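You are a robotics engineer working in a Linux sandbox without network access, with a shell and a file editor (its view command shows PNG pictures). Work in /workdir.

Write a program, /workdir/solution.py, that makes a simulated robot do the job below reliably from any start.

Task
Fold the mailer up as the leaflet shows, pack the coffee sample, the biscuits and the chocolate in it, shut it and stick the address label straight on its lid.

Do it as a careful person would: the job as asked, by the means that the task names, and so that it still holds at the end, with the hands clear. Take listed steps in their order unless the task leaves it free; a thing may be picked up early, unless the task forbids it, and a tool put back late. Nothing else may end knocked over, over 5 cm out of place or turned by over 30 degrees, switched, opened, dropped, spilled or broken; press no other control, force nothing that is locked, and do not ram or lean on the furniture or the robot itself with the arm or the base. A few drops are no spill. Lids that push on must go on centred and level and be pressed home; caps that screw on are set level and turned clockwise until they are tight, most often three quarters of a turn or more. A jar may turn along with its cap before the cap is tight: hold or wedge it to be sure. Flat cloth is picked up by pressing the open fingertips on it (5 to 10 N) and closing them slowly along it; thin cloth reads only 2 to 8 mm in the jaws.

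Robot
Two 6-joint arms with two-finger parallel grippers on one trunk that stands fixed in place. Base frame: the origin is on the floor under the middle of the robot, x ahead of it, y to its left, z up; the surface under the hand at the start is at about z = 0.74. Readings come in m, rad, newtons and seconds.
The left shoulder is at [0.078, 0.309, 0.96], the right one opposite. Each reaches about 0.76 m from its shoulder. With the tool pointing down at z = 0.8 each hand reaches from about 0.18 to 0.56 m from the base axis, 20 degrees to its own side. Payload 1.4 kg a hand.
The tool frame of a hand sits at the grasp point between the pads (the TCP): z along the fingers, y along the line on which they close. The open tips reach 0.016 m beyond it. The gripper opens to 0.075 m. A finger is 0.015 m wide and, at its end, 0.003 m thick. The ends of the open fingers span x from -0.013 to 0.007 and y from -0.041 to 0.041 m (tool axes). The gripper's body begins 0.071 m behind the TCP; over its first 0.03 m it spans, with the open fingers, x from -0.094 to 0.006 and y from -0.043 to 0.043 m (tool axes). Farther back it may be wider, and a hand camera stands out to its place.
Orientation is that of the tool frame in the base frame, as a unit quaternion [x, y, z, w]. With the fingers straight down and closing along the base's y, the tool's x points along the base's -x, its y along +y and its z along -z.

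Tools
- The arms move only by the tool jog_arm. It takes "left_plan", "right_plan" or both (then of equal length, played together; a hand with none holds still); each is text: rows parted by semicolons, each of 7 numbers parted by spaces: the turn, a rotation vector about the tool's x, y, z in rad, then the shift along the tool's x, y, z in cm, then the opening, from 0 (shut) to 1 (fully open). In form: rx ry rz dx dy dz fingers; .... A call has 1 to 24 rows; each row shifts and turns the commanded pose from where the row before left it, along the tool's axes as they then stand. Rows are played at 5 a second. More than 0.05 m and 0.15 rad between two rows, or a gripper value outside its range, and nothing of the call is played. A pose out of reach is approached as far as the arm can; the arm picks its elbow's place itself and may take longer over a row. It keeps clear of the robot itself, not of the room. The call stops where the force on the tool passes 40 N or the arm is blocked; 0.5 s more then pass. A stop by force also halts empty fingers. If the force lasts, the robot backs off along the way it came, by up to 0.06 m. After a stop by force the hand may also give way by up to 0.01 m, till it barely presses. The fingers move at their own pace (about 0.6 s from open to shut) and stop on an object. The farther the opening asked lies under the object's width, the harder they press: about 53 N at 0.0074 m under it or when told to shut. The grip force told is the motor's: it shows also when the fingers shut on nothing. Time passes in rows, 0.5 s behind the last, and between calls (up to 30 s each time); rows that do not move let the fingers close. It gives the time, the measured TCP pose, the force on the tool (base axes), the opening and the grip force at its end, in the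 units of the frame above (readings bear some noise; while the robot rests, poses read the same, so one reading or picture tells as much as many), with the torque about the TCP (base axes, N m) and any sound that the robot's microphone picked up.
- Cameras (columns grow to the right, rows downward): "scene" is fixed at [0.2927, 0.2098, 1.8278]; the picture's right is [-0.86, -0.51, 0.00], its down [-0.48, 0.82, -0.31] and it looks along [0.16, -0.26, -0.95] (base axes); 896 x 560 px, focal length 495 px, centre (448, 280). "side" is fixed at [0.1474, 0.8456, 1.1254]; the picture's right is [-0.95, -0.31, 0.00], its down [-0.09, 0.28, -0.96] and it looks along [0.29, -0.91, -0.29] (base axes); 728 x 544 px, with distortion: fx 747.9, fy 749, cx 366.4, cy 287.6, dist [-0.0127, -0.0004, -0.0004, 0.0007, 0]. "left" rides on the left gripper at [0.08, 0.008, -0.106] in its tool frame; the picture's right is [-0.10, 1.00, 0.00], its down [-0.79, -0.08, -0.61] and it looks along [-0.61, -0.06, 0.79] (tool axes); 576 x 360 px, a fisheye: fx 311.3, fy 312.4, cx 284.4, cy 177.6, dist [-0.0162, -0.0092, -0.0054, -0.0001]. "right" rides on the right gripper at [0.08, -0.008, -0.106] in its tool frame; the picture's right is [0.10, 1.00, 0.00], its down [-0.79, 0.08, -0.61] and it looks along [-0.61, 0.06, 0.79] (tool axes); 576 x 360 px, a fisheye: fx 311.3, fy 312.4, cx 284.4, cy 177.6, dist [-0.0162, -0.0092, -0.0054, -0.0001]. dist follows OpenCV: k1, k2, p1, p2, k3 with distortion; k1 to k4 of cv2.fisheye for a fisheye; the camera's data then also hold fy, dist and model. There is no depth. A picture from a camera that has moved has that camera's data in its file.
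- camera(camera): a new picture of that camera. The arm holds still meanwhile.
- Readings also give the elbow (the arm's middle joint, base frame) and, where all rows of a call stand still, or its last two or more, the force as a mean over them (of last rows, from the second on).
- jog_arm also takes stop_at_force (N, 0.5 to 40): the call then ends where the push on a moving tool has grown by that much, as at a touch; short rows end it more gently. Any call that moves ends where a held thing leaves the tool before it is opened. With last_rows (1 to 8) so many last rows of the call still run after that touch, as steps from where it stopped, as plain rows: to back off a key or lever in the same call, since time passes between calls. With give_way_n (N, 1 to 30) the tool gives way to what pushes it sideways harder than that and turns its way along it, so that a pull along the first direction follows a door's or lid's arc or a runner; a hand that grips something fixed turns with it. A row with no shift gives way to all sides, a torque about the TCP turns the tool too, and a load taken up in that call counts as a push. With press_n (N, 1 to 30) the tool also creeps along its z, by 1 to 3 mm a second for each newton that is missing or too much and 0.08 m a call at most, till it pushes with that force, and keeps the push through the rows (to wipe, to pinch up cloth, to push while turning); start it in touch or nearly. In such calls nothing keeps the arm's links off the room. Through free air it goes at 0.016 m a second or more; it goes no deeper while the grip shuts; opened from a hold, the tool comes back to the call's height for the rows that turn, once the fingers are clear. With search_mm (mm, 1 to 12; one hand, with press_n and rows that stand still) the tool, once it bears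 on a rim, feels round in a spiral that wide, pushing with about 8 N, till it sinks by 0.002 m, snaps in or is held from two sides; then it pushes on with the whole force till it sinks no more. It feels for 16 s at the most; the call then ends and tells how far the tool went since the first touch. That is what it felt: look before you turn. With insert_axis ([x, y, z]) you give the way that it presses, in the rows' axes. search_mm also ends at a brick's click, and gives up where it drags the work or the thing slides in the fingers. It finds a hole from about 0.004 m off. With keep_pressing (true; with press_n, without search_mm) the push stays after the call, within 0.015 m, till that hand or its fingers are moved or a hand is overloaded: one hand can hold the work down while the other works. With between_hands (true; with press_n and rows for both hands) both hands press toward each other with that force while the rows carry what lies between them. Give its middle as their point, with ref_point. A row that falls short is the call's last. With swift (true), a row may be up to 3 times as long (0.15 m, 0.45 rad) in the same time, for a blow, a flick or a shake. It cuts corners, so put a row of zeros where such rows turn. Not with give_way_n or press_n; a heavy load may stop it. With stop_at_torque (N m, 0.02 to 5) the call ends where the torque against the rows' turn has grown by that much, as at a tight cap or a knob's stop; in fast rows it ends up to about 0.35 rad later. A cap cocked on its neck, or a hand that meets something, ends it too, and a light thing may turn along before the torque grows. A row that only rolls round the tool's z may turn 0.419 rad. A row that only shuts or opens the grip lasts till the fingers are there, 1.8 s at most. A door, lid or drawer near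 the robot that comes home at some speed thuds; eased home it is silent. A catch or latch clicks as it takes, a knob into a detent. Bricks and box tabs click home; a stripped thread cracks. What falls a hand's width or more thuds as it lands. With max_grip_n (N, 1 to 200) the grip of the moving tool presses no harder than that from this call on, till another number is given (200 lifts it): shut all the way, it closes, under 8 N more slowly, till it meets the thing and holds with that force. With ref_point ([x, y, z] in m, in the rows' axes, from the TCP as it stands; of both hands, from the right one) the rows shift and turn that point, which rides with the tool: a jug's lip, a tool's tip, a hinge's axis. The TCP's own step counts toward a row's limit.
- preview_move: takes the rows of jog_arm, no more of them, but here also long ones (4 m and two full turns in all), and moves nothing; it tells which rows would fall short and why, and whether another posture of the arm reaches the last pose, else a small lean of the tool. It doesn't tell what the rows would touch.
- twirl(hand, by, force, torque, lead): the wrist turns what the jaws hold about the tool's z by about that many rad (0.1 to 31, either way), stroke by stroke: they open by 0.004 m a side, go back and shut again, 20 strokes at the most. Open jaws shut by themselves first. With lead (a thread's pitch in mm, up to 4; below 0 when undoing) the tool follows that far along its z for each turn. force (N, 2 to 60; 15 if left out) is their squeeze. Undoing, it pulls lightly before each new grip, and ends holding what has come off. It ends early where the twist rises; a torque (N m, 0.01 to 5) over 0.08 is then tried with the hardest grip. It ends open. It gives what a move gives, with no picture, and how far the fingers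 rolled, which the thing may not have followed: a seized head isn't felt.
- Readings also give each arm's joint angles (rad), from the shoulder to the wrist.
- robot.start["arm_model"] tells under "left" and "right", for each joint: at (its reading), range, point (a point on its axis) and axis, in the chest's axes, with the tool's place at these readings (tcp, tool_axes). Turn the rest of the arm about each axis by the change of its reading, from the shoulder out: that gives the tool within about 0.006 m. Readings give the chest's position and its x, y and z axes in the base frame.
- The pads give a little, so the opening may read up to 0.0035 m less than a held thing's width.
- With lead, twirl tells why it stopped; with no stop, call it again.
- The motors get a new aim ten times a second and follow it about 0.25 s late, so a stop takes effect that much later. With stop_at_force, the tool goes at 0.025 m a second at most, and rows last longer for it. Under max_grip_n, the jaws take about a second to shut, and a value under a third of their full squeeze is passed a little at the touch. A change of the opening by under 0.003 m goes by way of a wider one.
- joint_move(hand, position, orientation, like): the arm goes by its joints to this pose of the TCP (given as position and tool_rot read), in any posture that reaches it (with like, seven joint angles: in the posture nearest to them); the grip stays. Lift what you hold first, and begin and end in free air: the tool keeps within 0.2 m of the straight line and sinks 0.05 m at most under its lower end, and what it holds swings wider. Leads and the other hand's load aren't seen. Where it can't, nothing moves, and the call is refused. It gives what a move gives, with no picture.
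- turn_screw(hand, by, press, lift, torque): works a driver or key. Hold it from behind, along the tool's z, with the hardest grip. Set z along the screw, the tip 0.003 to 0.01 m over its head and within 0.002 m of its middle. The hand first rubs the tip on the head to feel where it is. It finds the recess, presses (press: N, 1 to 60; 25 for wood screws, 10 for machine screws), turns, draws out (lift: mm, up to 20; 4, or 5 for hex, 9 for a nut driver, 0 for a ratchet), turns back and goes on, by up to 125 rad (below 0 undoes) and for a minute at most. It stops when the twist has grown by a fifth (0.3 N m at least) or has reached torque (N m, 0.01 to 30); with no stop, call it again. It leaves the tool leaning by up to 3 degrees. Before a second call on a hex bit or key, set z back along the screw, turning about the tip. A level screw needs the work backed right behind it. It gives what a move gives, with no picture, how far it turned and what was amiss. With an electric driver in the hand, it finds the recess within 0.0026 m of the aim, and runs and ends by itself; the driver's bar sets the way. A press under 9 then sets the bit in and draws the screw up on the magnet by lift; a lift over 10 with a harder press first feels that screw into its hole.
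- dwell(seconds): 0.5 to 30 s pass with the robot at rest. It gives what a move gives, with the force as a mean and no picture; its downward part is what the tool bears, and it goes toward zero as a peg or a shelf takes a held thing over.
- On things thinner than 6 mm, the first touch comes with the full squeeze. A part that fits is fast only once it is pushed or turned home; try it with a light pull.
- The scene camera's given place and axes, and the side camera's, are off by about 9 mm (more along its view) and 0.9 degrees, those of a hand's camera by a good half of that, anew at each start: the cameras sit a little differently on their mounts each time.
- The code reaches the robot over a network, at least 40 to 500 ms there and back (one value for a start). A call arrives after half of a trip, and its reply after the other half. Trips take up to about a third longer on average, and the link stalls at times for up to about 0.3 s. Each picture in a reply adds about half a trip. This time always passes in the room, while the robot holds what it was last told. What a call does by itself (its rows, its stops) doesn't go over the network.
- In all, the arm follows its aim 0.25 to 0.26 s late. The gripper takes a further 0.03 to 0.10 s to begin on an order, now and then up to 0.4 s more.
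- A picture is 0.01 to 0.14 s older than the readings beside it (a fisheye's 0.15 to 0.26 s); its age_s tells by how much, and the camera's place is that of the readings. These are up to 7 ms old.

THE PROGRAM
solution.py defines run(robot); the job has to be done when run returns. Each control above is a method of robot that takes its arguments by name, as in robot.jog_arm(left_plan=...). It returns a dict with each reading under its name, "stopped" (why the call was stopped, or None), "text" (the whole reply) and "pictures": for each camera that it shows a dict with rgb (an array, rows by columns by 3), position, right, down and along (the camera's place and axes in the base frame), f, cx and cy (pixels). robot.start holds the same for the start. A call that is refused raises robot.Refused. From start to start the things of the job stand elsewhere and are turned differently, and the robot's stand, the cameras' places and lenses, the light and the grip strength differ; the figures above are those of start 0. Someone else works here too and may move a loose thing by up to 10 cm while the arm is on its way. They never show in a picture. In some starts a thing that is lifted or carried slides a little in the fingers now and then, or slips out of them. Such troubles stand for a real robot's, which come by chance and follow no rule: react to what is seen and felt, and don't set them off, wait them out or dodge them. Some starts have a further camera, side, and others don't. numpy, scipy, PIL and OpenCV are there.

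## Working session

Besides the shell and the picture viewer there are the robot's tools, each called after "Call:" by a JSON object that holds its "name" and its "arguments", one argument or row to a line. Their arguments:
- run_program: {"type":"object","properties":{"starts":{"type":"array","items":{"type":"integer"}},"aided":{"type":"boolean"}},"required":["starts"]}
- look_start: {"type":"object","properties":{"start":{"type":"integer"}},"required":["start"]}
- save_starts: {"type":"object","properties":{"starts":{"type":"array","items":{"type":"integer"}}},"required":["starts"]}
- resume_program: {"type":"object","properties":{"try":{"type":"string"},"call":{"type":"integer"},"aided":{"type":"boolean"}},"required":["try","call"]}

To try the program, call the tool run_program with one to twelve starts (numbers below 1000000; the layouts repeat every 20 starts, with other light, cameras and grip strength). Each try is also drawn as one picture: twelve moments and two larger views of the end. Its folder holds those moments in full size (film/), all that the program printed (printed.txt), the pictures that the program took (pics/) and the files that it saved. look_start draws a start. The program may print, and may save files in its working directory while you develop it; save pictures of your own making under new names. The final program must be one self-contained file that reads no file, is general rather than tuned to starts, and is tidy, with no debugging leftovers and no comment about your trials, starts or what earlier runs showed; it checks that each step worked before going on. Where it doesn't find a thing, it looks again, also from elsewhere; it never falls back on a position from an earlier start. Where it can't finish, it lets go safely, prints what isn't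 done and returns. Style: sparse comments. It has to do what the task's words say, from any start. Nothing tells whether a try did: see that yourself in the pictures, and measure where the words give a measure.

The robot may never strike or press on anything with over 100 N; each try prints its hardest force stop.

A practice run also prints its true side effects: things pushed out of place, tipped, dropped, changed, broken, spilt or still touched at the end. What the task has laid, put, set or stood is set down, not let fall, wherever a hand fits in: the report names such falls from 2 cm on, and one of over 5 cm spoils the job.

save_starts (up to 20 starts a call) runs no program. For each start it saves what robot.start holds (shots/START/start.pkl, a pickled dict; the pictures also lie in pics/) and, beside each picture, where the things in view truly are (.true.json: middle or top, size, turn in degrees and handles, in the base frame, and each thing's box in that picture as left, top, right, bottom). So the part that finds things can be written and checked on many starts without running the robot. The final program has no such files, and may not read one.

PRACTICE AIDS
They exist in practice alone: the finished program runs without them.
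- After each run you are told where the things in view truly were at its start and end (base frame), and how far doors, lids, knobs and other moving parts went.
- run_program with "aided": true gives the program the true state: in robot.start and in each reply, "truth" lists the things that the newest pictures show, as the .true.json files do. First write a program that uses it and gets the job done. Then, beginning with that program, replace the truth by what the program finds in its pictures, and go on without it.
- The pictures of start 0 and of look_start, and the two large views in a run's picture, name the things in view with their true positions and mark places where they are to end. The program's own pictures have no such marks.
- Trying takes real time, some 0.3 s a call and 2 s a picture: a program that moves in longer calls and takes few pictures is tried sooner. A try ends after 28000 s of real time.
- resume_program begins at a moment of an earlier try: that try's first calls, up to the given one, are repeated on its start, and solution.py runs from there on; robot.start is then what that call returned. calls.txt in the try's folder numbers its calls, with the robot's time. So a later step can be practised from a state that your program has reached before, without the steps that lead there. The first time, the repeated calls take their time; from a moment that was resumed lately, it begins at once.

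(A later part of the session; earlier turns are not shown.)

```bash
cd /workdir && cat src/core.py src/model.py src/rig.py
```

```text
import re
from dataclasses import dataclass, replace

import numpy as np
import cv2
from scipy.spatial.distance import cdist
from scipy.spatial.transform import Rotation as Rot

HANDS = ("left", "right")
UP = np.array([0.0, 0.0, 1.0])
DOWN = np.diag([-1.0, 1.0, -1.0])


def vec(*a):
    return np.array(a, float)


def unit(v):
    return np.asarray(v, float) / np.linalg.norm(v)


def dot(a, b):
    return (a * b).sum(-1)


def rot(axis, deg):
    return Rot.from_rotvec(unit(axis) * np.radians(deg)).as_matrix()


def rz(deg):
    return rot(UP, deg)


def pose(p, R=np.eye(3)):
    T = np.zeros((*np.broadcast_shapes(np.shape(p)[:-1], R.shape[:-2]), 4, 4))
    T[..., :3, :3], T[..., :3, 3], T[..., 3, 3] = R, p, 1
    return T


def inv(T):
    return pose(-T[:3, :3].T @ T[:3, 3], T[:3, :3].T)


def apply(T, p):
    return np.asarray(p, float) @ T[:3, :3].T + T[:3, 3]


def rotvec(R):
    return Rot.from_matrix(R).as_rotvec()


def twist(x):
    return pose(x[:3], Rot.from_rotvec(x[3:6]).as_matrix())


def blend(A, B, s):
    w = rotvec(A[:3, :3].T @ B[:3, :3])
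    return pose(A[:3, 3] + s * (B[:3, 3] - A[:3, 3]), A[:3, :3] @ Rot.from_rotvec(s * w).as_matrix())


def gap(A, B):
    return np.linalg.norm(A[:3, 3] - B[:3, 3]), np.linalg.norm(rotvec(A[:3, :3].T @ B[:3, :3]))


def wrap(deg, period=360.0):
    return (deg + period / 2) % period - period / 2


class Chain:
    """Kinematics of one arm; the dummy third joint is left out."""

    def __init__(self, model, chest):
        keep = [0, 1, 3, 4, 5, 6]
        self.q0 = np.array(model["at"])[keep]
        self.lo, self.hi = np.array(model["range"])[keep].T
        self.point = np.array(model["point"])[keep] + chest
        self.axis = np.array([unit(model["axis"][k]) for k in keep])
        self.T0 = pose(np.array(model["tcp"]) + chest, Rot.from_matrix(np.array(model["tool_axes"]).T).as_matrix())

    def frames(self, q):
        Rs = Rot.from_rotvec(self.axis * (q - self.q0)[:, None]).as_matrix()
        T, points, axes = np.eye(4), [], []
        for R, p, a in zip(Rs, self.point, self.axis):
            points.append(T[:3, :3] @ p + T[:3, 3])
            axes.append(T[:3, :3] @ a)
            T = T @ pose(p - R @ p, R)
        return T @ self.T0, np.array(points), np.array(axes)

    def fk(self, q):
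        q = np.asarray(q)
        T = self.T0
        for k in range(5, -1, -1):
            R = Rot.from_rotvec(np.outer(q[..., k] - self.q0[k], self.axis[k])).as_matrix()
            T = pose(self.point[k] - R @ self.point[k], R) @ T
        return T.reshape(*q.shape[:-1], 4, 4)

    def solve(self, goal):
        """For tool poses: joint angles (elbow up), their margin to the limits, and points along the arm."""
        R = goal[..., :3, :3]
        x, z = R[..., 0], R[..., 2]
        root = vec(*self.point[0, :2], self.point[1, 2])
        w = goal[..., :3, 3] - R @ vec(0.044, 0, 0.1665) - root
        yaw = np.arctan2(w[..., 1], w[..., 0])
        out = np.stack([np.cos(yaw), np.sin(yaw), 0 * yaw], -1)
        across = np.cross(UP, out)
        pitch = np.arctan2(-z[..., 2], dot(z, out))
        link = out * np.cos(pitch)[..., None] - UP * np.sin(pitch)[..., None]
        fore_end = w - 0.074 * link
        r, h = dot(fore_end, out) - 0.02, fore_end[..., 2]
        upper, fore, span = 0.264, 0.2522, np.hypot(r, h)
        bend = np.arccos(np.clip((span ** 2 - upper ** 2 - fore ** 2) / (2 * upper * fore), -1, 1))
        q2 = np.arctan2(r, h) - np.arctan2(fore * np.sin(bend), upper + fore * np.cos(bend))
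        q3 = bend + 0.24
        front = np.cross(across, link)
        roll = np.arctan2(dot(np.cross(front, x), z), dot(front, x))
        side = self.axis[0, 2]
        swing = np.pi / 2 - side * np.arcsin(np.clip(dot(z, across), -1, 1))
        q = np.stack([side * yaw, q2, q3, pitch + np.pi / 2 - q2 - q3, swing, side * roll], -1)
        margin = np.minimum(np.minimum(q - self.lo, self.hi - q).min(-1), (upper + fore - 0.008 - span) * 10)
        elbow = out * (0.02 + upper * np.sin(q2))[..., None] + UP * (upper * np.cos(q2))[..., None]
        limb = [elbow + s * (fore_end - elbow) for s in np.linspace(0, 1, 6)]
        limb += [w, w - 0.06 * front, fore_end - 0.045 * front + 0.02 * link, 0.7 * elbow, 0.4 * elbow]
        return q, margin, root + np.stack(limb, -2)

    def ik(self, goal):
        return self.solve(goal)[:2]


class Camera:
    def __init__(self, pic):
        self.rgb = pic.get("rgb")
        R = np.array([pic["right"], pic["down"], pic["along"]], float).T
        self.T = pose(pic["position"], Rot.from_matrix(R).as_matrix())
        self.f = vec(pic["f"], pic.get("fy", pic["f"]))
        self.c = vec(pic["cx"], pic["cy"])
        self.model = pic.get("model")
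        self.dist = np.array(pic.get("dist", np.zeros(5)), float)

    def pixels(self, local):
        x = local[..., :2]
        if self.model == "fisheye":
            r = np.linalg.norm(x, axis=-1) + 1e-12
            t = np.arctan2(r, local[..., 2])
            k, t2 = self.dist, np.minimum(t * t, 2.0)
            x = x * (t * (1 + t2 * (k[0] + t2 * (k[1] + t2 * (k[2] + t2 * k[3])))) / r)[..., None]
        else:
            x = x / np.maximum(local[..., 2:], 1e-6)
            r2 = np.minimum((x * x).sum(-1, keepdims=True), 2.0)
            x = x * (1 + r2 * (self.dist[0] + r2 * self.dist[1]))
        return x * self.f + self.c

    def project(self, points, T=None):
        return self.pixels(apply(inv(self.T if T is None else T), points))

    def rays(self, px):
        x = (np.asarray(px, float) - self.c) / self.f
        r = np.linalg.norm(x, axis=-1, keepdims=True) + 1e-12
        t, k = r.copy(), self.dist
        for _ in range(8):
            t2 = t * t
            t = r / (1 + t2 * (k[0] + t2 * (k[1] + (t2 * (k[2] + t2 * k[3]) if self.model == "fisheye" else 0))))
        if self.model != "fisheye":
            t = np.arctan(t)
        return np.concatenate([x / r * np.sin(t), np.cos(t)], -1)

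    def on_plane(self, px, z, T=None):
        T = self.T if T is None else T
        d = self.rays(px) @ T[:3, :3].T
        return T[:3, 3] + d * ((z - T[2, 3]) / d[..., 2])[..., None]

    def top_view(self, frame, lo, hi, step, T=None):
        """The plane z = 0 of a frame, with rows along its x and columns along its y."""
        a, b = np.meshgrid(np.arange(lo[0], hi[0], step), np.arange(lo[1], hi[1], step), indexing="ij")
        px = self.project(apply(frame, np.stack([a, b, 0 * a], -1)), T).astype(np.float32)
        return cv2.remap(self.rgb, px[..., 0], px[..., 1], cv2.INTER_LINEAR)


# The mailer's frame: origin in the middle of its floor panel, x toward the lid, y to the left.
TABLE = 0.74
HALF = 0.0015
SIDES = {"left": 1, "right": -1}
LABEL = (0.085, 0.06)
PACKS = {"coffee sample": (0.1, 0.056, 0.017), "biscuits": (0.09, 0.052, 0.016), "chocolate": (0.085, 0.045, 0.016)}


def mirrored(half):
    return half + [(u, -v) for u, v in half[::-1]]


def build_panels():
    """name: (parent, point on the crease, direction away from the crease, outline), in mm on the flat blank."""
    P = {"floor": (None, (0, 0), (1, 0), mirrored([(-59, 93.2), (59, 93.2)]))}
    P["front"] = ("floor", (-59, 0), (-1, 0), mirrored([(-129, 90), (-59, 90)]))
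    P["back"] = ("floor", (59, 0), (1, 0), mirrored([(59, 90), (130.2, 90)]))
    P["lid"] = ("back", (130.2, 0), (1, 0), mirrored([(130.2, 81.5), (243.5, 81.5)]))
    P["tuck"] = ("lid", (243.5, 0), (1, 0), mirrored([(243.5, 77), (288, 77), (297, 74.5), (303.5, 68), (306, 59)]))
    for side, s in SIDES.items():
        def add(name, parent, v, outline):
            P[f"{side} {name}"] = (parent, (0, s * v), (0, s), [(a, s * b) for a, b in outline])
        ear = [(62.5, 90), (127, 90), (127, 119), (111, 144), (62.5, 144)]
        add("front ear", "front", 90, [(-a, b) for a, b in ear])
        add("back ear", "back", 90, ear)
        add("outer", "floor", 93.2, [(-59, 93.2), (59, 93.2), (59, 164.3), (-59, 164.3)])
        add("top", f"{side} outer", 164.3, [(-55.5, 164.3), (55.5, 164.3), (55.5, 171.3), (-55.5, 171.3)])
        add("inner", f"{side} top", 171.3, [(-55.5, 171.3), (55.5, 171.3), (52, 239), (-52, 239)])
        add("wing", "lid", 81.5, [(132, 81.5), (238, 81.5), (215, 143), (183, 143), (166, 132), (151, 118), (139, 101)])
    panels = {}
    for name, (parent, at, away, outline) in P.items():
        pts = np.array(outline, float) / 1000
        if cv2.contourArea(pts.astype(np.float32), True) < 0:
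            pts = pts[::-1]
        panels[name] = (parent, vec(*at, 0) / 1000, np.cross(vec(*away, 0), UP), pts)
    return panels


PANELS = build_panels()
NAMES = list(PANELS)


def fold(angles):
    """Pose of each panel in the mailer's frame for the given crease angles in degrees."""
    out = {}
    for name, (parent, at, axis, _) in PANELS.items():
        T = out[parent] if parent else np.eye(4)
        if angles.get(name):
            R = cv2.Rodrigues(axis * np.radians(angles[name]))[0]
            T = T @ pose(at - R @ at, R)
        out[name] = T
    return np.array(list(out.values()))


def outline_samples(spacing=0.004):
    index, points, normals = [], [], []
    for k, (_, _, _, pts) in enumerate(PANELS.values()):
        for a, b in zip(pts, np.roll(pts, -1, 0)):
            n = max(1, int(np.linalg.norm(b - a) / spacing))
            for s in (np.arange(n) + 0.5) / n:
                p = a + s * (b - a)
                notch = p[0] < -0.12 and abs(p[1]) < 0.014
                tab = abs(p[1]) > 0.235 and 0.016 < abs(p[0]) < 0.046
                if not (notch or tab):
                    index.append(k), points.append((*p, 0)), normals.append(unit((b[1] - a[1], a[0] - b[0], 0)))
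    return np.array(index), np.array(points), np.array(normals)


RIM_PANEL, RIM, RIM_OUT = outline_samples()


def cast(placed, origin, rays):
    """Distance to, and index of, the first panel that each ray meets (-1 for none)."""
    depth, first = np.full(len(rays), np.inf), np.full(len(rays), -1)
    for k, (T, (_, _, _, pts)) in enumerate(zip(placed, PANELS.values())):
        o, d = apply(inv(T), origin), rays @ T[:3, :3]
        edge = np.roll(pts, -1, 0) - pts
        out = np.c_[edge[:, 1], -edge[:, 0]]
        for z in (-HALF, 0, HALF):
            t = (z - o[2]) / np.where(np.abs(d[:, 2]) < 1e-9, 1e-9, d[:, 2])
            hit = (t > 0) & (t < depth) & ((o[:2] + t[:, None] * d[:, :2]) @ out.T <= (pts * out).sum(1)).all(1)
            depth[hit], first[hit] = t[hit], k
    return depth, first


def sample(image, px):
    shape = px.shape[:-1]
    px = px.astype(np.float32).reshape(shape[0], -1, 2)
    out = cv2.remap(image, px[..., 0], px[..., 1], cv2.INTER_LINEAR, borderMode=cv2.BORDER_CONSTANT, borderValue=np.nan)
    return out.reshape(shape)


class View(Camera):
    """A picture prepared for finding card: its brownness, and where the dark robot hides things."""

    def __init__(self, pic):
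        super().__init__(pic)
        f = cv2.GaussianBlur(self.rgb.astype(np.float32), (0, 0), 0.7) + 4
        self.brown = np.log(f[..., 0] / f[..., 2])
        self.light = np.log(f.mean(2))
        dark = (f.max(2) < 0.36 * np.percentile(f.max(2), 85)).astype(np.uint8)
        dark = cv2.dilate(cv2.morphologyEx(dark, cv2.MORPH_OPEN, np.ones((4, 4), np.uint8)), np.ones((7, 7), np.uint8))
        self.dark = dark > 0
        self.clean = np.where(self.dark, np.nan, self.brown).astype(np.float32)

    def silhouette(self, T, placed, reach, use=None):
        """Outline points with card on one side and none on the other, and where the picture shows them."""
        M = placed[RIM_PANEL]
        P = np.einsum("nij,nj->ni", M[:, :3, :3], RIM) + M[:, :3, 3]
        along = np.einsum("nij,nj->ni", M[:, :3, :3], np.cross(UP, RIM_OUT))
        out = np.einsum("nij,nj->ni", M[:, :3, :3], RIM_OUT)
        px = self.project(P, T)
        t = self.project(P + 0.001 * along, T) - px
        n = np.c_[t[:, 1], -t[:, 0]] / (np.linalg.norm(t, axis=1, keepdims=True) + 1e-9)
        n *= np.sign(((self.project(P + 0.001 * out, T) - px) * n).sum(1) + 1e-12)[:, None]
        lift = HALF * np.sign(((self.project(P + 0.001 * M[:, :3, 2], T) - px) * n).sum(1))
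        local = RIM + lift[:, None] * UP
        px = self.project(P + lift[:, None] * M[:, :3, 2], T)
        h, w = self.brown.shape
        ok = (px > 3).all(1) & (px < (w - 4, h - 4)).all(1) & (apply(inv(T), P)[:, 2] > 0.01)
        if use is not None:
            ok &= np.isin(RIM_PANEL, [NAMES.index(name) for name in use])
        k = np.flatnonzero(ok)
        for d in (1.5, 4, min(reach, 12)):
            k = k[cast(placed, T[:3, 3], self.rays(px[k] + d * n[k]) @ T[:3, :3].T)[1] < 0]
        if not len(k):
            return k, local[k], n[k], px[k], np.zeros(0)
        s = np.arange(-reach - 4, reach + 4.1, 0.5)
        prof = sample(self.clean, px[k, None] + s[None, :, None] * n[k, None])
        c = np.nan_to_num(prof).cumsum(1)
        bad = np.isnan(prof).cumsum(1)
        wide = (2 * c[:, 7:-8] - c[:, :-15] - c[:, 14:-1]) / 7
        step = np.where(bad[:, 14:-1] > bad[:, :-15], -1, wide)
        at = s[7:-8] + 0.25
        best = np.argmax(np.minimum(step, 0.3) * (1 - 0.3 * (at / (reach + 1)) ** 2), 1)
        rows = np.arange(len(k))
        near = np.clip(best[:, None] + np.arange(-3, 4), 0, len(at) - 1)
        peak = np.maximum(step[rows[:, None], near] - 0.7 * step[rows, best][:, None], 0) + 1e-9
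        shift = (peak * at[near]).sum(1) / peak.sum(1)
        strength = np.where(np.isnan(prof[:, len(s) // 2]), np.nan, step[rows, best])
        return k, local[k], n[k], px[k] + shift[:, None] * n[k], strength


def fit_outline(views, state, x, sigma, reaches, use=None):
    """Fits x, where state(x) gives the cameras' poses in the mailer's frame and the crease angles.

    Returns x, its information matrix and the share of the visible outline that agrees."""
    prior, x, sigma = np.array(x, float), np.array(x, float), np.array(sigma, float)
    for reach in reaches:
        cams, angles = state(x)
        placed = fold(angles)
        found, seen = [], 0
        for view, T in zip(views, cams):
            k, local, n, target, strength = view.silhouette(T, placed, reach, use)
            good = np.nan_to_num(strength) > 0.08
            seen += np.isfinite(strength).sum()
            found.append((RIM_PANEL[k[good]], local[good], n[good], target[good]))

        def residuals(x):
            cams, angles = state(x)
            placed, r = fold(angles), []
            for view, T, (panel, local, n, target) in zip(views, cams, found):
                P = np.einsum("nij,nj->ni", placed[panel, :3, :3], local) + placed[panel, :3, 3]
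                r.append(((view.project(P, T) - target) * n).sum(1))
            return np.concatenate(r)

        r0, x0 = residuals(x), x.copy()
        J = np.array([(residuals(x + d) - r0) * 100 for d in np.diag(sigma) / 100]).T
        z = np.zeros(len(x))
        for scale in np.geomspace(reach, max(0.6, reach / 6), 6):
            w = 0.3 / (1 + ((r0 + J @ z) / scale) ** 2) ** 2 / max(1, reach / 6) ** 2
            H = (J * w[:, None]).T @ J
            z = -np.linalg.solve(H + np.eye(len(x)), J.T @ (w * r0) + (x0 - prior) / sigma)
        x = x0 + z * sigma
    agree = int((np.abs(residuals(x)) < 1.5).sum())
    return x, H / np.outer(sigma, sigma), agree, seen


class Failed(Exception):
    pass


TIP = vec(0, 0, 0.016)
OPEN = 0.075
FRICTION = np.radians([0.3, 0.72, 0.58, 0.46, 0.4, 0.47])
STIFFNESS = vec(75, 75, 75, 12, 12, 10)
FLEX = np.radians([0, 0.06, 0.04, 0.45, 0.5, 0])
# Calibration of an arm: joint offsets, shift and tilt of its base, shift and turn of its camera, wrist flex.
CAL_SIGMA = np.r_[[0.012, 0.02, 0.02, 0.04, 0.04, 0.06], [0.01] * 3, [0.008] * 3, [0.004] * 3, [0.007] * 3, [0.003] * 2]


def tool(web, lean=0.0, toward=None):
    """Fingers down with their webs at one heading, then leant to point toward another (degrees)."""
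    toward = web if toward is None else toward
    return rot(rz(toward)[:, 1], -lean) @ rz(web) @ DOWN


def at_tip(p, R, tip=TIP):
    return pose(np.asarray(p, float) - R @ tip, R)


@dataclass
class Step:
    """A true pose of the tool, the force to exert there, the opening, and the speed of the way to it."""
    pose: np.ndarray
    push: tuple = (0, 0, 0)
    width: float = None
    speed: float = None


class Arm:
    def __init__(self, name, start):
        self.name, self.side = name, SIDES[name]
        self.chain = Chain(start["arm_model"][name], np.array(start["chest position"]))
        self.cal, self.holding, self.load = np.zeros(len(CAL_SIGMA)), None, np.zeros((0, 4))
        self.take(start)
        self.grip = min(1.0, self.width / OPEN)
        self.rebase()

    def take(self, reply):
        self.read = pose(reply[self.name + "_position"], Rot.from_quat(reply[self.name + "_tool_rot"]).as_matrix())
        self.q = self.chain.ik(self.read)[0]
        self.width = reply[self.name + "_grip_width"]
        self.force = np.array(reply[self.name + "_force"])

    def rebase(self, sent=None):
        self.sent, self.aim, self.lead, self.push = self.read if sent is None else sent, self.read, np.zeros(6), np.zeros(3)

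    def error(self, q, cal=None):
        """The motion that takes the tool from where it is read to where it is."""
        cal = self.cal if cal is None else cal
        T, pts, axes = self.chain.frames(q)
        masses = np.array([(pts[1] + pts[2]) / 2, (pts[2] + pts[3]) / 2, pts[3], apply(T, (-0.04, 0, -0.11))])
        lever = masses[None] - pts[:, None]
        torque = 9.81 * (lever[..., 0] * axes[:, None, 1] - lever[..., 1] * axes[:, None, 0])
        load = (torque * vec(1.4, 1.0, 0.5, 1.0) * (np.arange(6)[:, None] <= vec(1, 2, 3, 5))).sum(1)
        flex = FLEX + np.r_[0, 0, 0, cal[18:20], 0]
        base = pose(pts[0]) @ twist(cal[6:12]) @ pose(-pts[0])
        return base @ self.chain.fk(q + cal[:6] + flex * load) @ inv(T)

    def true(self, read):
        return self.error(self.chain.ik(read)[0]) @ read

    def as_read(self, goal):
        read = goal
        for _ in range(4):
            read = inv(self.error(self.chain.ik(read)[0])) @ goal
        return read

    @property
    def pose(self):
        return self.true(self.read)

    @property
    def goal(self):
        return self.true(self.aim)

    @property
    def tip(self):
        return apply(self.pose, TIP)

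    def room(self, goal):
        return self.chain.ik(self.as_read(goal))[1]

    def row(self, aim, lead, grip):
        """The command for a pose as read, with the joints led on by their friction and by the push."""
        q = self.chain.ik(aim)[0]
        T, points, axes = self.chain.frames(q)
        load = np.cross(axes, apply(T, TIP) - points) @ self.push / STIFFNESS
        self.aim, self.lead, self.grip = aim, lead, grip
        return self.chain.fk(q + lead + load) @ inv(T) @ aim, grip


def plans(arms, rows):
    """The arguments of a call for rows that hold a commanded pose and an opening for each arm."""
    out = {}
    for arm, column in zip(arms, zip(*rows)):
        poses = [arm.sent] + [T for T, _ in column]
        steps = [inv(A) @ B for A, B in zip(poses, poses[1:])]
        numbers = [[*rotvec(T[:3, :3]), *T[:3, 3] * 100, grip] for T, (_, grip) in zip(steps, column)]
        out[arm.name + "_plan"] = ";".join(" ".join("%.5f" % x for x in row) for row in numbers)
    return out


class Rig:
    def __init__(self, robot):
        self.robot = robot
        self.arms = {name: Arm(name, robot.start) for name in HANDS}
        self.left, self.right = self.arms["left"], self.arms["right"]
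        self.scene_cal = np.zeros(6)
        self.heard = ""

    def other(self, arm):
        return self.left if arm is self.right else self.right

    def play(self, commands, carrying=False, **options):
        """Plays lists of commanded poses and openings. Returns whether they ended at a touch that was asked for."""
        todo, spare = list(zip(*commands.values())), 0 if carrying else 4
        while todo:
            rows, sent = [], [a.sent for a in commands]
            while todo and len(rows) < 24:
                parts = int((np.array([gap(S, T) for S, (T, _) in zip(sent, todo[0])]) / (0.048, 0.145)).max()) + 1
                rows.append([(blend(S, T, 1 / parts), grip) for S, (T, grip) in zip(sent, todo[0])])
                sent = [T for T, _ in rows[-1]]
                todo = todo[parts == 1:]
            # A row that falls short would shift all later ones unnoticed.
            short = re.findall(r"fall short: row (\d+)", self.robot.preview_move(**plans(commands, rows))["text"])
            rows = rows[:min(map(int, short)) - 1] if short else rows
            stopped = None
            if rows:
                reply = self.robot.jog_arm(**plans(commands, rows), **options)
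                self.heard, stopped = self.heard + reply["text"], reply["stopped"]
                for arm, (T, _) in zip(commands, rows[-1]):
                    arm.sent = T
                for arm in self.arms.values():
                    arm.take(reply)
            if stopped and "left the tool" in stopped and spare and not short:
                spare -= 1
                others = {a: (a.sent, a.grip) for a in self.arms.values() if a not in commands}
                for arm in self.arms.values():
                    arm.sent = arm.read
                near = np.argmin([sum(gap(a.read, T)[0] for a, (T, _) in zip(commands, row)) for row in rows])
                todo = [(*row, *others.values()) for row in rows[near:] + todo]
                commands = [*commands, *others]
            elif stopped or short:
                for arm in self.arms.values() if stopped else commands:
                    arm.rebase(None if stopped else arm.sent)
                if stopped and "stop_at_force" in options and "left the tool" not in stopped:
                    return True
                raise Failed(f"a move ended early: {stopped or 'the arm has no room'}")
        return False

    def move(self, paths, speed=0.16, spin=24.0, settle=False, **options):
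        """Takes the arms together through their lists of steps or true poses."""
        paths = {a: [s if isinstance(s, Step) else Step(s) for s in (p if isinstance(p, list) else [p])] for a, p in paths.items()}
        marks = {a: [(a.aim, a.push, a.grip)] for a in paths}
        for k in range(max(map(len, paths.values()))):
            legs, n = {}, 1
            for a, path in paths.items():
                step, (aim, push, grip) = path[min(k, len(path) - 1)], marks[a][-1]
                goal = a.as_read(step.pose)
                legs[a] = aim, goal, push, np.array(step.push, float), grip if step.width is None else step.width / OPEN
                shift, turn = gap(aim, goal)
                n = max(n, 5 * shift / (step.speed or speed), 5 * np.degrees(turn) / spin, np.abs(step.push - push).max() / 4)
            n = int(np.ceil(n - 0.1))
            for a, (aim, goal, push, force, grip) in legs.items():
                marks[a] += [(blend(aim, goal, s), push + s * (force - push), grip) for s in np.arange(1, n + 1) / n]
        joints = {a: a.chain.ik(np.array([m[0] for m in marks[a]])) for a in paths}
        for a, (_, room) in joints.items():
            if room[1:].min() < min(0.01, room[0] - 0.005):
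                raise Failed(f"the {a.name} arm cannot reach {np.round(marks[a][-1][0][:3, 3], 3)}")
        rows = {a: [] for a in paths}
        for a, (q, _) in joints.items():
            for (aim, a.push, grip), change in zip(marks[a][1:], np.diff(q, axis=0)):
                rows[a].append(a.row(aim, np.clip(a.lead + 6 * change, -FRICTION, FRICTION), grip))
        stopped = self.play(rows, **options)
        if settle and not stopped:
            self.settle(*paths)
        return stopped

    def settle(self, *arms, within=0.0008):
        """Takes up what friction has left between the aim and the reading."""
        for _ in range(4):
            rows = {}
            for a in arms:
                shift, turn = gap(a.aim, a.read)
                if shift > within or turn > 0.008:
                    miss = a.chain.ik(a.aim)[0] - a.q
                    pulling = miss * (a.lead + miss) > 0.5 * FRICTION * np.abs(miss)
                    lead = np.where(pulling, a.lead + miss, 0.8 * FRICTION * np.sign(miss))
                    lead = np.clip(np.where(np.abs(miss) > 0.0012, lead, a.lead), -3 * FRICTION, 3 * FRICTION)
                    rows[a] = [a.row(a.aim, lead, a.grip)]
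            if not rows:
                return
            self.play(rows)

    def set_width(self, arm, width, **options):
        return self.play({arm: [arm.row(arm.aim, arm.lead, width / OPEN)]}, **options)

    def look(self, arm=None):
        """A picture from a hand or the scene camera, placed where the camera truly is."""
        name = arm.name if arm else "scene"
        view = View(self.robot.camera(camera=name)["pictures"][name])
        view.told, view.arm = view.T, arm
        if arm:
            view.q, view.tool, view.width = arm.q, arm.read, arm.width
        view.T = self.placed(view)
        return view

    def placed(self, view, cal=None):
        if view.arm is None:
            return view.told @ twist(self.scene_cal if cal is None else cal)
        cal = view.arm.cal if cal is None else cal
        return view.arm.error(view.q, cal) @ view.told @ twist(cal[12:18])
```

```bash
cd /workdir && cat src/space.py src/calib.py
```

```text
LIMB_RADII = vec(50, 42, 40, 38, 36, 43, 41, 42, 33, 42, 42) / 1000
REACH = vec(0.45, 0.45, 0.35, 0.27, 0.2, 0.1)
FINGER = np.array([(5, 14, 1.8), (-3, 14, 1.8), (4.5, 6, 2.7), (-9, 6, 2.5), (3.5, -3, 3.6), (-16, -2, 3), (-6, -4, 3.4),
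                   (2.5, -12, 4.6), (-23, -10, 3.6), (-10, -15, 4.6), (1.5, -22, 5.8), (-31, -18, 4.2), (-15, -27, 6),
                   (0, -34, 7.2), (-39, -27, 5), (-25, -40, 7.5), (-1.5, -47, 8.7), (-48, -35, 5.5), (-58, -43, 6),
                   (-3, -61, 10), (-23, -60, 10), (-44, -57, 10), (-70, -52, 7), (-85, -60, 9)]) / 1000
BODY = np.array([(x, y, -84, 13) for x in (-14, -44, -74) for y in (-31, 0, 31)]
                + [(-44, 0, -110, 30), (-44, 0, -138, 30), (-80, 0, -105, 14), (0, 0, -123, 7), (16, 0, -123, 7),
                   (32, 0, -123, 7), (48, 0, -123, 7), (64, 0, -123, 7), (87, 0, -116, 19)]) / 1000


def hand_balls(width, side):
    """The hand as balls (x, y, z, radius) in its tool frame; those nearest the fingertips come first."""
    fingers = [(x, s * (width / 2 + r), z, r) for x, z, r in FINGER for s in (1, -1)]
    body = BODY.copy()
    body[-1, 1] = side * 0.008
    return np.r_[fingers, body]


def arm_balls(arm, tools, width):
    """Joint angles, their margin, and the balls of hand and arm, for tool poses as they are read."""
    q, margin, limb = arm.chain.solve(tools)
    hand = np.r_[hand_balls(width, arm.side), arm.load]
    centres = np.einsum("...ij,kj->...ki", tools[..., :3, :3], hand[:, :3]) + tools[..., None, :3, 3]
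    return q, margin, np.concatenate([centres, limb], -2), np.r_[hand[:, 3], LIMB_RADII]


def rectangle(a, b):
    return np.array([(-a, -b), (a, -b), (a, b), (-a, b)]) / 2


def block(name, frame, outline, half, margin):
    """A convex prism about the plane z = 0 of a frame: its side planes, its middle plane, half its height."""
    edge = np.roll(outline, -1, 0) - outline
    out = np.c_[edge[:, 1], -edge[:, 0]] / np.linalg.norm(edge, axis=1, keepdims=True)
    sides = np.c_[out, 0 * out[:, 0], -dot(out, outline)][np.argsort(-dot(edge, edge))]
    planes = np.r_[np.resize(sides, (8, 4)), [(0, 0, 1, 0)]] @ inv(frame)
    return name, planes, half, margin


def card_blocks(frame, angles, margin=0.005):
    return [block(name, frame @ T, PANELS[name][3], HALF, margin) for name, T in zip(NAMES, fold(angles))]


TABLE_BLOCK = block("table", pose((0.5, 0, TABLE - 0.1)), rectangle(2, 3), 0.1, 0.008)
BEAM_BLOCK = block("beam", pose((0, 0, 0.66)), rectangle(0.32, 3), 0.2, 0.012)


def block_gaps(blocks, points):
    planes, half = np.array([b[1] for b in blocks], np.float32), np.array([b[2] for b in blocks], np.float32)
    flat = points.reshape(-1, 3).astype(np.float32)
    d = (planes[..., :3].reshape(-1, 3) @ flat.T).reshape(len(blocks), 9, -1) + planes[..., 3:]
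    side, up = d[:, :8].max(1), np.abs(d[:, 8]) - half[:, None]
    gaps = np.hypot(np.maximum(side, 0), np.maximum(up, 0)) + np.minimum(np.maximum(side, up), 0)
    return gaps.reshape(len(blocks), *points.shape[:-1])


class Clearance:
    """Tells by how much poses of one arm lack room, with the other arm at the given steps."""

    def __init__(self, arm, other, steps):
        self.arm = arm
        read, true, radii = [np.full((1, 3), 9.0)], [np.full((1, 3), 9.0)], [[0]]
        for step in steps:
            T = other.as_read(step.pose)
            _, _, centres, r = arm_balls(other, T, other.width if step.width is None else step.width)
            read.append(centres), true.append(apply(step.pose @ inv(T), centres)), radii.append(r)
        self.others, self.other_radii = (np.concatenate(read), np.concatenate(true)), np.concatenate(radii)

    def lack(self, reads, error, width, blocks, tip=None, push=(0, 0, 0)):
        """Shortfall in m for each kind of obstacle; things may come close near the touching point, tip."""
        q, room, centres, radii = arm_balls(self.arm, reads, width)
        true = np.einsum("...ij,...kj->...ki", error[..., :3, :3], centres) + error[..., None, :3, 3]
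        need = np.array([b[3] for b in blocks])[:, None] + 0 * radii
        if tip is not None:
            hand = hand_balls(width, self.arm.side)
            need[:, :len(hand)] = np.minimum(need[:, :len(hand)], 0.1 * np.linalg.norm(hand[:, :3] - tip, axis=1) - 0.004)
        rows = [*(need[:, None] + radii - block_gaps(blocks, true)).max(-1)]
        rows.append((BEAM_BLOCK[3] + radii - np.minimum(*block_gaps([BEAM_BLOCK], np.array([centres, true]))[0])).max(-1))
        near = 0 * rows[0] - 1
        for mine, theirs in zip((centres + vec(0.005, 0.005, 0) * push, true), self.others):
            d = cdist(mine.reshape(-1, 3), theirs) - self.other_radii
            near = np.maximum(near, (0.01 + radii - d.min(1).reshape(len(reads), -1)).max(-1))
        return np.array(rows + [near, (0.07 - room) / 5]), q


@dataclass
class Touch:
    """Where a point of the hand is to be, with the hand's preferred turn and how far that may give (degrees)."""
    at: np.ndarray
    turn: np.ndarray
    blocks: list
    tip: np.ndarray
    width: float
    give: tuple
    push: tuple = (0, 0, 0)
    speed: float = None
    angles: dict = None


def fit_path(clearance, touches, supple=15.0):
    """Steps through the touches with the turns of the hand that have room and change least; and what room lacks."""
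    arm = clearance.arm
    spans = np.max([t.give for t in touches], 0)
    grid = np.stack(np.meshgrid(*[np.linspace(-1, 1, 9 if s > 20 else 5) if s else [0] for s in spans]), -1).reshape(-1, 3)
    total, trail, last = 0, [], None
    for t in touches:
        tilt = grid * t.give
        R = Rot.from_euler("z", tilt[:, 2:], True).as_matrix() @ t.turn @ Rot.from_euler("xy", tilt[:, :2], True).as_matrix()
        poses = pose(t.at - R @ t.tip, R)
        error = arm.error(arm.chain.ik(at_tip(t.at, t.turn, t.tip))[0])
        lack, q = clearance.lack(inv(error) @ poses, error, t.width, t.blocks, t.tip, t.push)
        cost = (grid ** 2).sum(1) + (np.maximum(lack, 0) / 0.001).sum(0) + ((np.maximum(lack, 0) / 0.002) ** 2).sum(0)
        cost += ((np.clip(lack + 0.012, 0, 0.012) / 0.012) ** 2).sum(0)
        back = None
        if last is not None:
            change = total[:, None] + cdist(last[0], tilt, "sqeuclidean") / supple ** 2 + 100 * (cdist(last[1], q, "chebyshev") > 1.6)
            back, total = change.argmin(0), change.min(0)
        total, last = total + cost, (tilt, q)
        trail.append((t, poses, lack, back, tilt))
    k, steps, worst = total.argmin(), [], (0, "")
    for t, poses, lack, back, tilt in trail[::-1]:
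        steps.insert(0, Step(poses[k], t.push, t.width, t.speed))
        names = [b[0] for b in t.blocks] + ["beam", "other arm", "reach"]
        worst = max(worst, (lack[:, k].max(), names[lack[:, k].argmax()]))
        trace(t, tilt[k], lack[:, k], names)
        k = None if back is None else back[k]
    return steps, worst


def find_way(clearance, goal, width, blocks):
    """True poses along a free way of the arm to a goal, or None."""
    arm, rng = clearance.arm, np.random.default_rng(0)
    ends = np.array([arm.aim, arm.as_read(goal)])
    qs = arm.chain.ik(ends)[0]
    errors = np.array([arm.error(q) for q in qs])

    def lacking(q):
        reads = arm.chain.fk(q)
        far = cdist(q, qs)
        share = far[:, 0] / (far.sum(1) + 1e-9)
        error = errors[0] + share[:, None, None] * (errors[1] - errors[0])
        return np.max([clearance.lack(reads, error, w, blocks)[0] for w in {width, arm.grip * OPEN}], 0), far

    allowed = np.maximum(lacking(qs)[0], 0) + 0.001

    def free(q):
        lack, far = lacking(q)
        return (lack <= (allowed[:, None] * np.clip(2 - far / 0.15, 0, 1)).max(-1)).all(0)

    def advance(a, b):
        """The farthest point that is reached on the line from a to b."""
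        line = np.linspace(a, b, 2 + int(np.abs((b - a) * REACH).sum() / 0.012))
        for k in range(0, len(line), 16):
            ok = free(line[k:k + 16])
            if not ok.all():
                return line[max(0, k + ok.argmin() - 2)]
        return b

    trees, route = ([[qs[0]]], [[qs[1]]]), list(qs) if np.allclose(advance(*qs), qs[1]) else None
    for k in range(0 if route else 500):
        size, T = rng.random() * min(0.5 + k / 40, 1.3), blend(*ends, rng.choice([k % 2, k % 2, 0.25, 0.5, 0.75]))
        T = pose(T[:3, 3] + size * rng.normal((-0.02, arm.side * 0.03, 0.1), 0.07), Rot.from_rotvec(size * rng.normal(0, 0.2, 3)).as_matrix() @ T[:3, :3])
        q, halves = np.clip(arm.chain.ik(T)[0], arm.chain.lo + 0.1, arm.chain.hi - 0.1), [None, None]
        for side in (k % 2, 1 - k % 2):
            branch = min(trees[side], key=lambda b: np.linalg.norm((b[-1] - q) * REACH) + 0.01 * len(b))
            q = advance(branch[-1], q)
            halves[side] = branch + [q]
            if not np.allclose(q, branch[-1]):
                trees[side].append(halves[side])
        if np.allclose(halves[0][-1], halves[1][-1]):
            nodes, route = halves[0] + halves[1][-2::-1], [qs[0]]
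            while len(nodes) > 1:
                far = next(j for j in range(len(nodes) - 1, 0, -1) if j == 1 or np.allclose(advance(nodes[0], nodes[j]), nodes[j]))
                nodes = nodes[far:]
                route.append(nodes[0])
            break
    if route is None:
        return None
    note("   way", len(route), k if len(route) > 2 else 0) if len(route) > 2 else None
    legs = [np.linspace(a, b, 2 + int(max(np.abs(b - a).max() / 0.14, np.linalg.norm((b - a) * REACH) / 0.04)))[1:] for a, b in zip(route, route[1:])]
    return [arm.true(T) for T in arm.chain.fk(np.concatenate(legs))[:-1]] + [goal]


def on_table(x, y, yaw):
    return pose((x, y, TABLE + HALF), rz(yaw))


def heading_of(T):
    return np.degrees(np.arctan2(T[1, 0], T[0, 0]))


def find_blank(view):
    """The flat blank's frame in a picture of the whole table, by matching its outline."""
    step, lo, hi = 0.005, vec(-0.15, -0.75), vec(0.95, 0.7)
    a, b = np.meshgrid(np.arange(lo[0], hi[0], step), np.arange(lo[1], hi[1], step), indexing="ij")
    top = sample(view.clean, view.project(np.stack([a, b, 0 * a + TABLE], -1)))
    wood = np.nanmedian(top[(a > 0.2) & (a < 0.7) & (np.abs(b) < 0.5)])
    card = np.nan_to_num(np.clip((top - wood - 0.12) / 0.08, -1, 1)).astype(np.float32)
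    best = (-np.inf, None)
    for yaw in range(-60, 61, 3):
        mask = np.zeros((141, 141), np.uint8)
        for _, _, _, pts in PANELS.values():
            cv2.fillPoly(mask, [np.round((pts @ rz(yaw)[:2, :2].T / step)[:, ::-1] + 70).astype(np.int32)], 1)
        template = 2.0 * mask - cv2.dilate(mask, np.ones((9, 9), np.uint8))
        score = cv2.matchTemplate(card, template.astype(np.float32), cv2.TM_CCORR) / np.abs(template).sum()
        i, j = np.unravel_index(score.argmax(), score.shape)
        if score[i, j] > best[0]:
            best = (score[i, j], on_table(*(lo + step * vec(i + 70, j + 70)), yaw))
    return best[1] if best[0] > 0.4 else None


def locate_camera(view, frame, loose):
    """The camera's pose in the flat blank's frame and its covariance, or None."""
    best = None
    for turn in (0, -6, 6, -12, 12) if loose else (0,):
        guess = inv(frame) @ view.T
        guess[:3, :3] = rz(turn) @ guess[:3, :3]
        reaches = (36, 30, 24, 16, 10, 6, 4, 3) if loose else (16, 10, 6, 4, 3)
        x, info, agree, seen = fit_outline([view], lambda x: ([guess @ twist(x)], {}), np.zeros(6), [0.02] * 3 + [0.06] * 3, reaches)
        if agree > max(100, 0.8 * seen):
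            floor = np.diag([0.0005] * 3 + [0.002] * 3) ** 2
            best = guess @ twist(x), 0.3 * np.linalg.inv(info + np.eye(6)) + floor
            break
    return best


def tip_points(width):
    return np.array([(0.0055, s * (width / 2 + 0.0012), 0.016) for s in (-1, 1)])


def find_tips(view):
    """Pixels of the two open fingertips in a hand's own picture, or None against a dark ground."""
    out = []
    for guess in view.project(apply(view.tool, tip_points(view.width)), view.told):
        x0, y0 = int(guess[0]) - 30, int(guess[1]) - 34
        roi = view.rgb[y0:y0 + 68, x0:x0 + 60].max(2).astype(np.float32)
        roi = cv2.resize(roi, None, fx=4, fy=4, interpolation=cv2.INTER_CUBIC)
        lo, hi = np.percentile(roi, (3, 55))
        _, label, stats, _ = cv2.connectedComponentsWithStats((roi < (lo + hi) / 2).astype(np.uint8))
        ys, xs = np.nonzero(label == 1 + np.argmax(stats[1:, 4]))
        end = xs[(ys >= ys.min() + 8) & (ys < ys.min() + 20)]
        if hi < 2.2 * lo or ys.min() < 4 or not len(end) or np.ptp(end) > 56:
            return None
        out.append((x0 + (end.mean() + 0.5) / 4 - 0.5, y0 + ys.min() / 4 - 0.5))
    return np.array(out)


def adjust(rig, frame, sights):
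    """Fits both arms, the scene camera and the blank's place to all sights of the blank so far."""
    n = len(CAL_SIGMA)
    part = {rig.left: slice(0, n), rig.right: slice(n, 2 * n), None: slice(2 * n, 2 * n + 6)}
    sigma = np.r_[CAL_SIGMA, CAL_SIGMA, 0.006, 0.006, 0.012, [0.01] * 3]
    x = np.r_[rig.left.cal, rig.right.cal, rig.scene_cal, frame[:2, 3], heading_of(frame)]
    whiten = [np.linalg.inv(np.linalg.cholesky(cov)) for _, _, cov in sights]
    tips = {}
    for view, _, _ in sights:
        if view.arm and view.tips is not None:
            tips.setdefault(view.arm, (view, []))[1].append(view.tips)

    def residuals(x):
        blank, r = on_table(*x[-3:]), [x[:-3] / sigma]
        for (view, seen, _), W in zip(sights, whiten):
            D = inv(blank @ seen) @ rig.placed(view, x[part[view.arm]])
            r.append(W @ np.r_[D[:3, 3], rotvec(D[:3, :3])])
        for arm, (view, found) in tips.items():
            px = view.project(apply(view.tool, tip_points(view.width)), view.told @ twist(x[part[arm]][12:18]))
            r.append((px - np.median(found, 0)).ravel() / 0.7)
        return np.concatenate(r)

    scale = np.r_[sigma, 0.02, 0.02, 2.0]
    for _ in range(3):
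        r = residuals(x)
        J = np.array([(residuals(x + d) - r) * 1000 for d in np.diag(scale) / 1000]).T
        x = x - scale * np.linalg.lstsq(J, r, rcond=None)[0]
    rig.left.cal, rig.right.cal, rig.scene_cal = x[part[rig.left]], x[part[rig.right]], x[part[None]]
    return on_table(*x[-3:]), np.sqrt(np.mean(residuals(x)[len(sigma):] ** 2))


def parked(arm):
    return pose((0.27, arm.side * 0.4, 0.99), tool(arm.side * 10))


def calibration_poses(arm, frame):
    """Varied poses from which the hand's camera sees the blank."""
    centre, base = apply(frame, (0.02, 0, 0)), arm.chain.point[0]
    poses = []
    for ahead, aside, height, lean, swing, roll in (
            (0.0, 0.03, 0.17, 15, 0, 0), (0.03, 0.09, 0.10, 5, 25, -25), (0.02, -0.01, 0.11, 40, -10, 10),
            (-0.01, 0.05, 0.12, 25, 35, 55), (0.05, 0.06, 0.12, 30, -30, -60), (0.0, 0.02, 0.09, 12, 0, 0)):
        p = centre + vec(ahead, arm.side * aside, height)
        p[0] = max(p[0], 0.31)
        heading = np.degrees(np.arctan2(p[1] - base[1], p[0] - base[0])) + arm.side * swing
        for _ in range(12):
            T = pose(p, tool(heading - arm.side * roll, lean, heading))
            if arm.room(T) > 0.15:
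                poses.append(T)
                break
            p = p + 0.015 * unit(np.r_[base[:2] - p[:2], 0])
    return poses


def calibrate(rig):
    """Uses the flat blank as a target to learn where the hands and cameras truly are."""
    for _ in range(3):
        rig.move({a: Step(parked(a), width=OPEN) for a in rig.arms.values()})
        view = rig.look()
        frame = find_blank(view)
        sight = None if frame is None else locate_camera(view, frame, False)
        if sight is None:
            continue
        sights = [(view, *sight)]
        frame, _ = adjust(rig, frame, sights)
        for arm in rig.arms.values():
            for T in calibration_poses(arm, frame):
                rig.move({arm: T})
                view = rig.look(arm)
                view.tips = find_tips(view)
                sight = locate_camera(view, frame, sum(v.arm is arm for v, _, _ in sights) < 3)
                if sight is not None:
                    sights.append((view, *sight))
                    frame, misfit = adjust(rig, frame, sights)
            rig.move({arm: parked(arm)})
        counts = [sum(v.arm is arm for v, _, _ in sights) for arm in rig.arms.values()]
        note("calibration", counts, misfit)
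        if min(counts) >= 4 and misfit < 2.0:
            return frame
    raise Failed("the flat mailer could not be found and measured")
```

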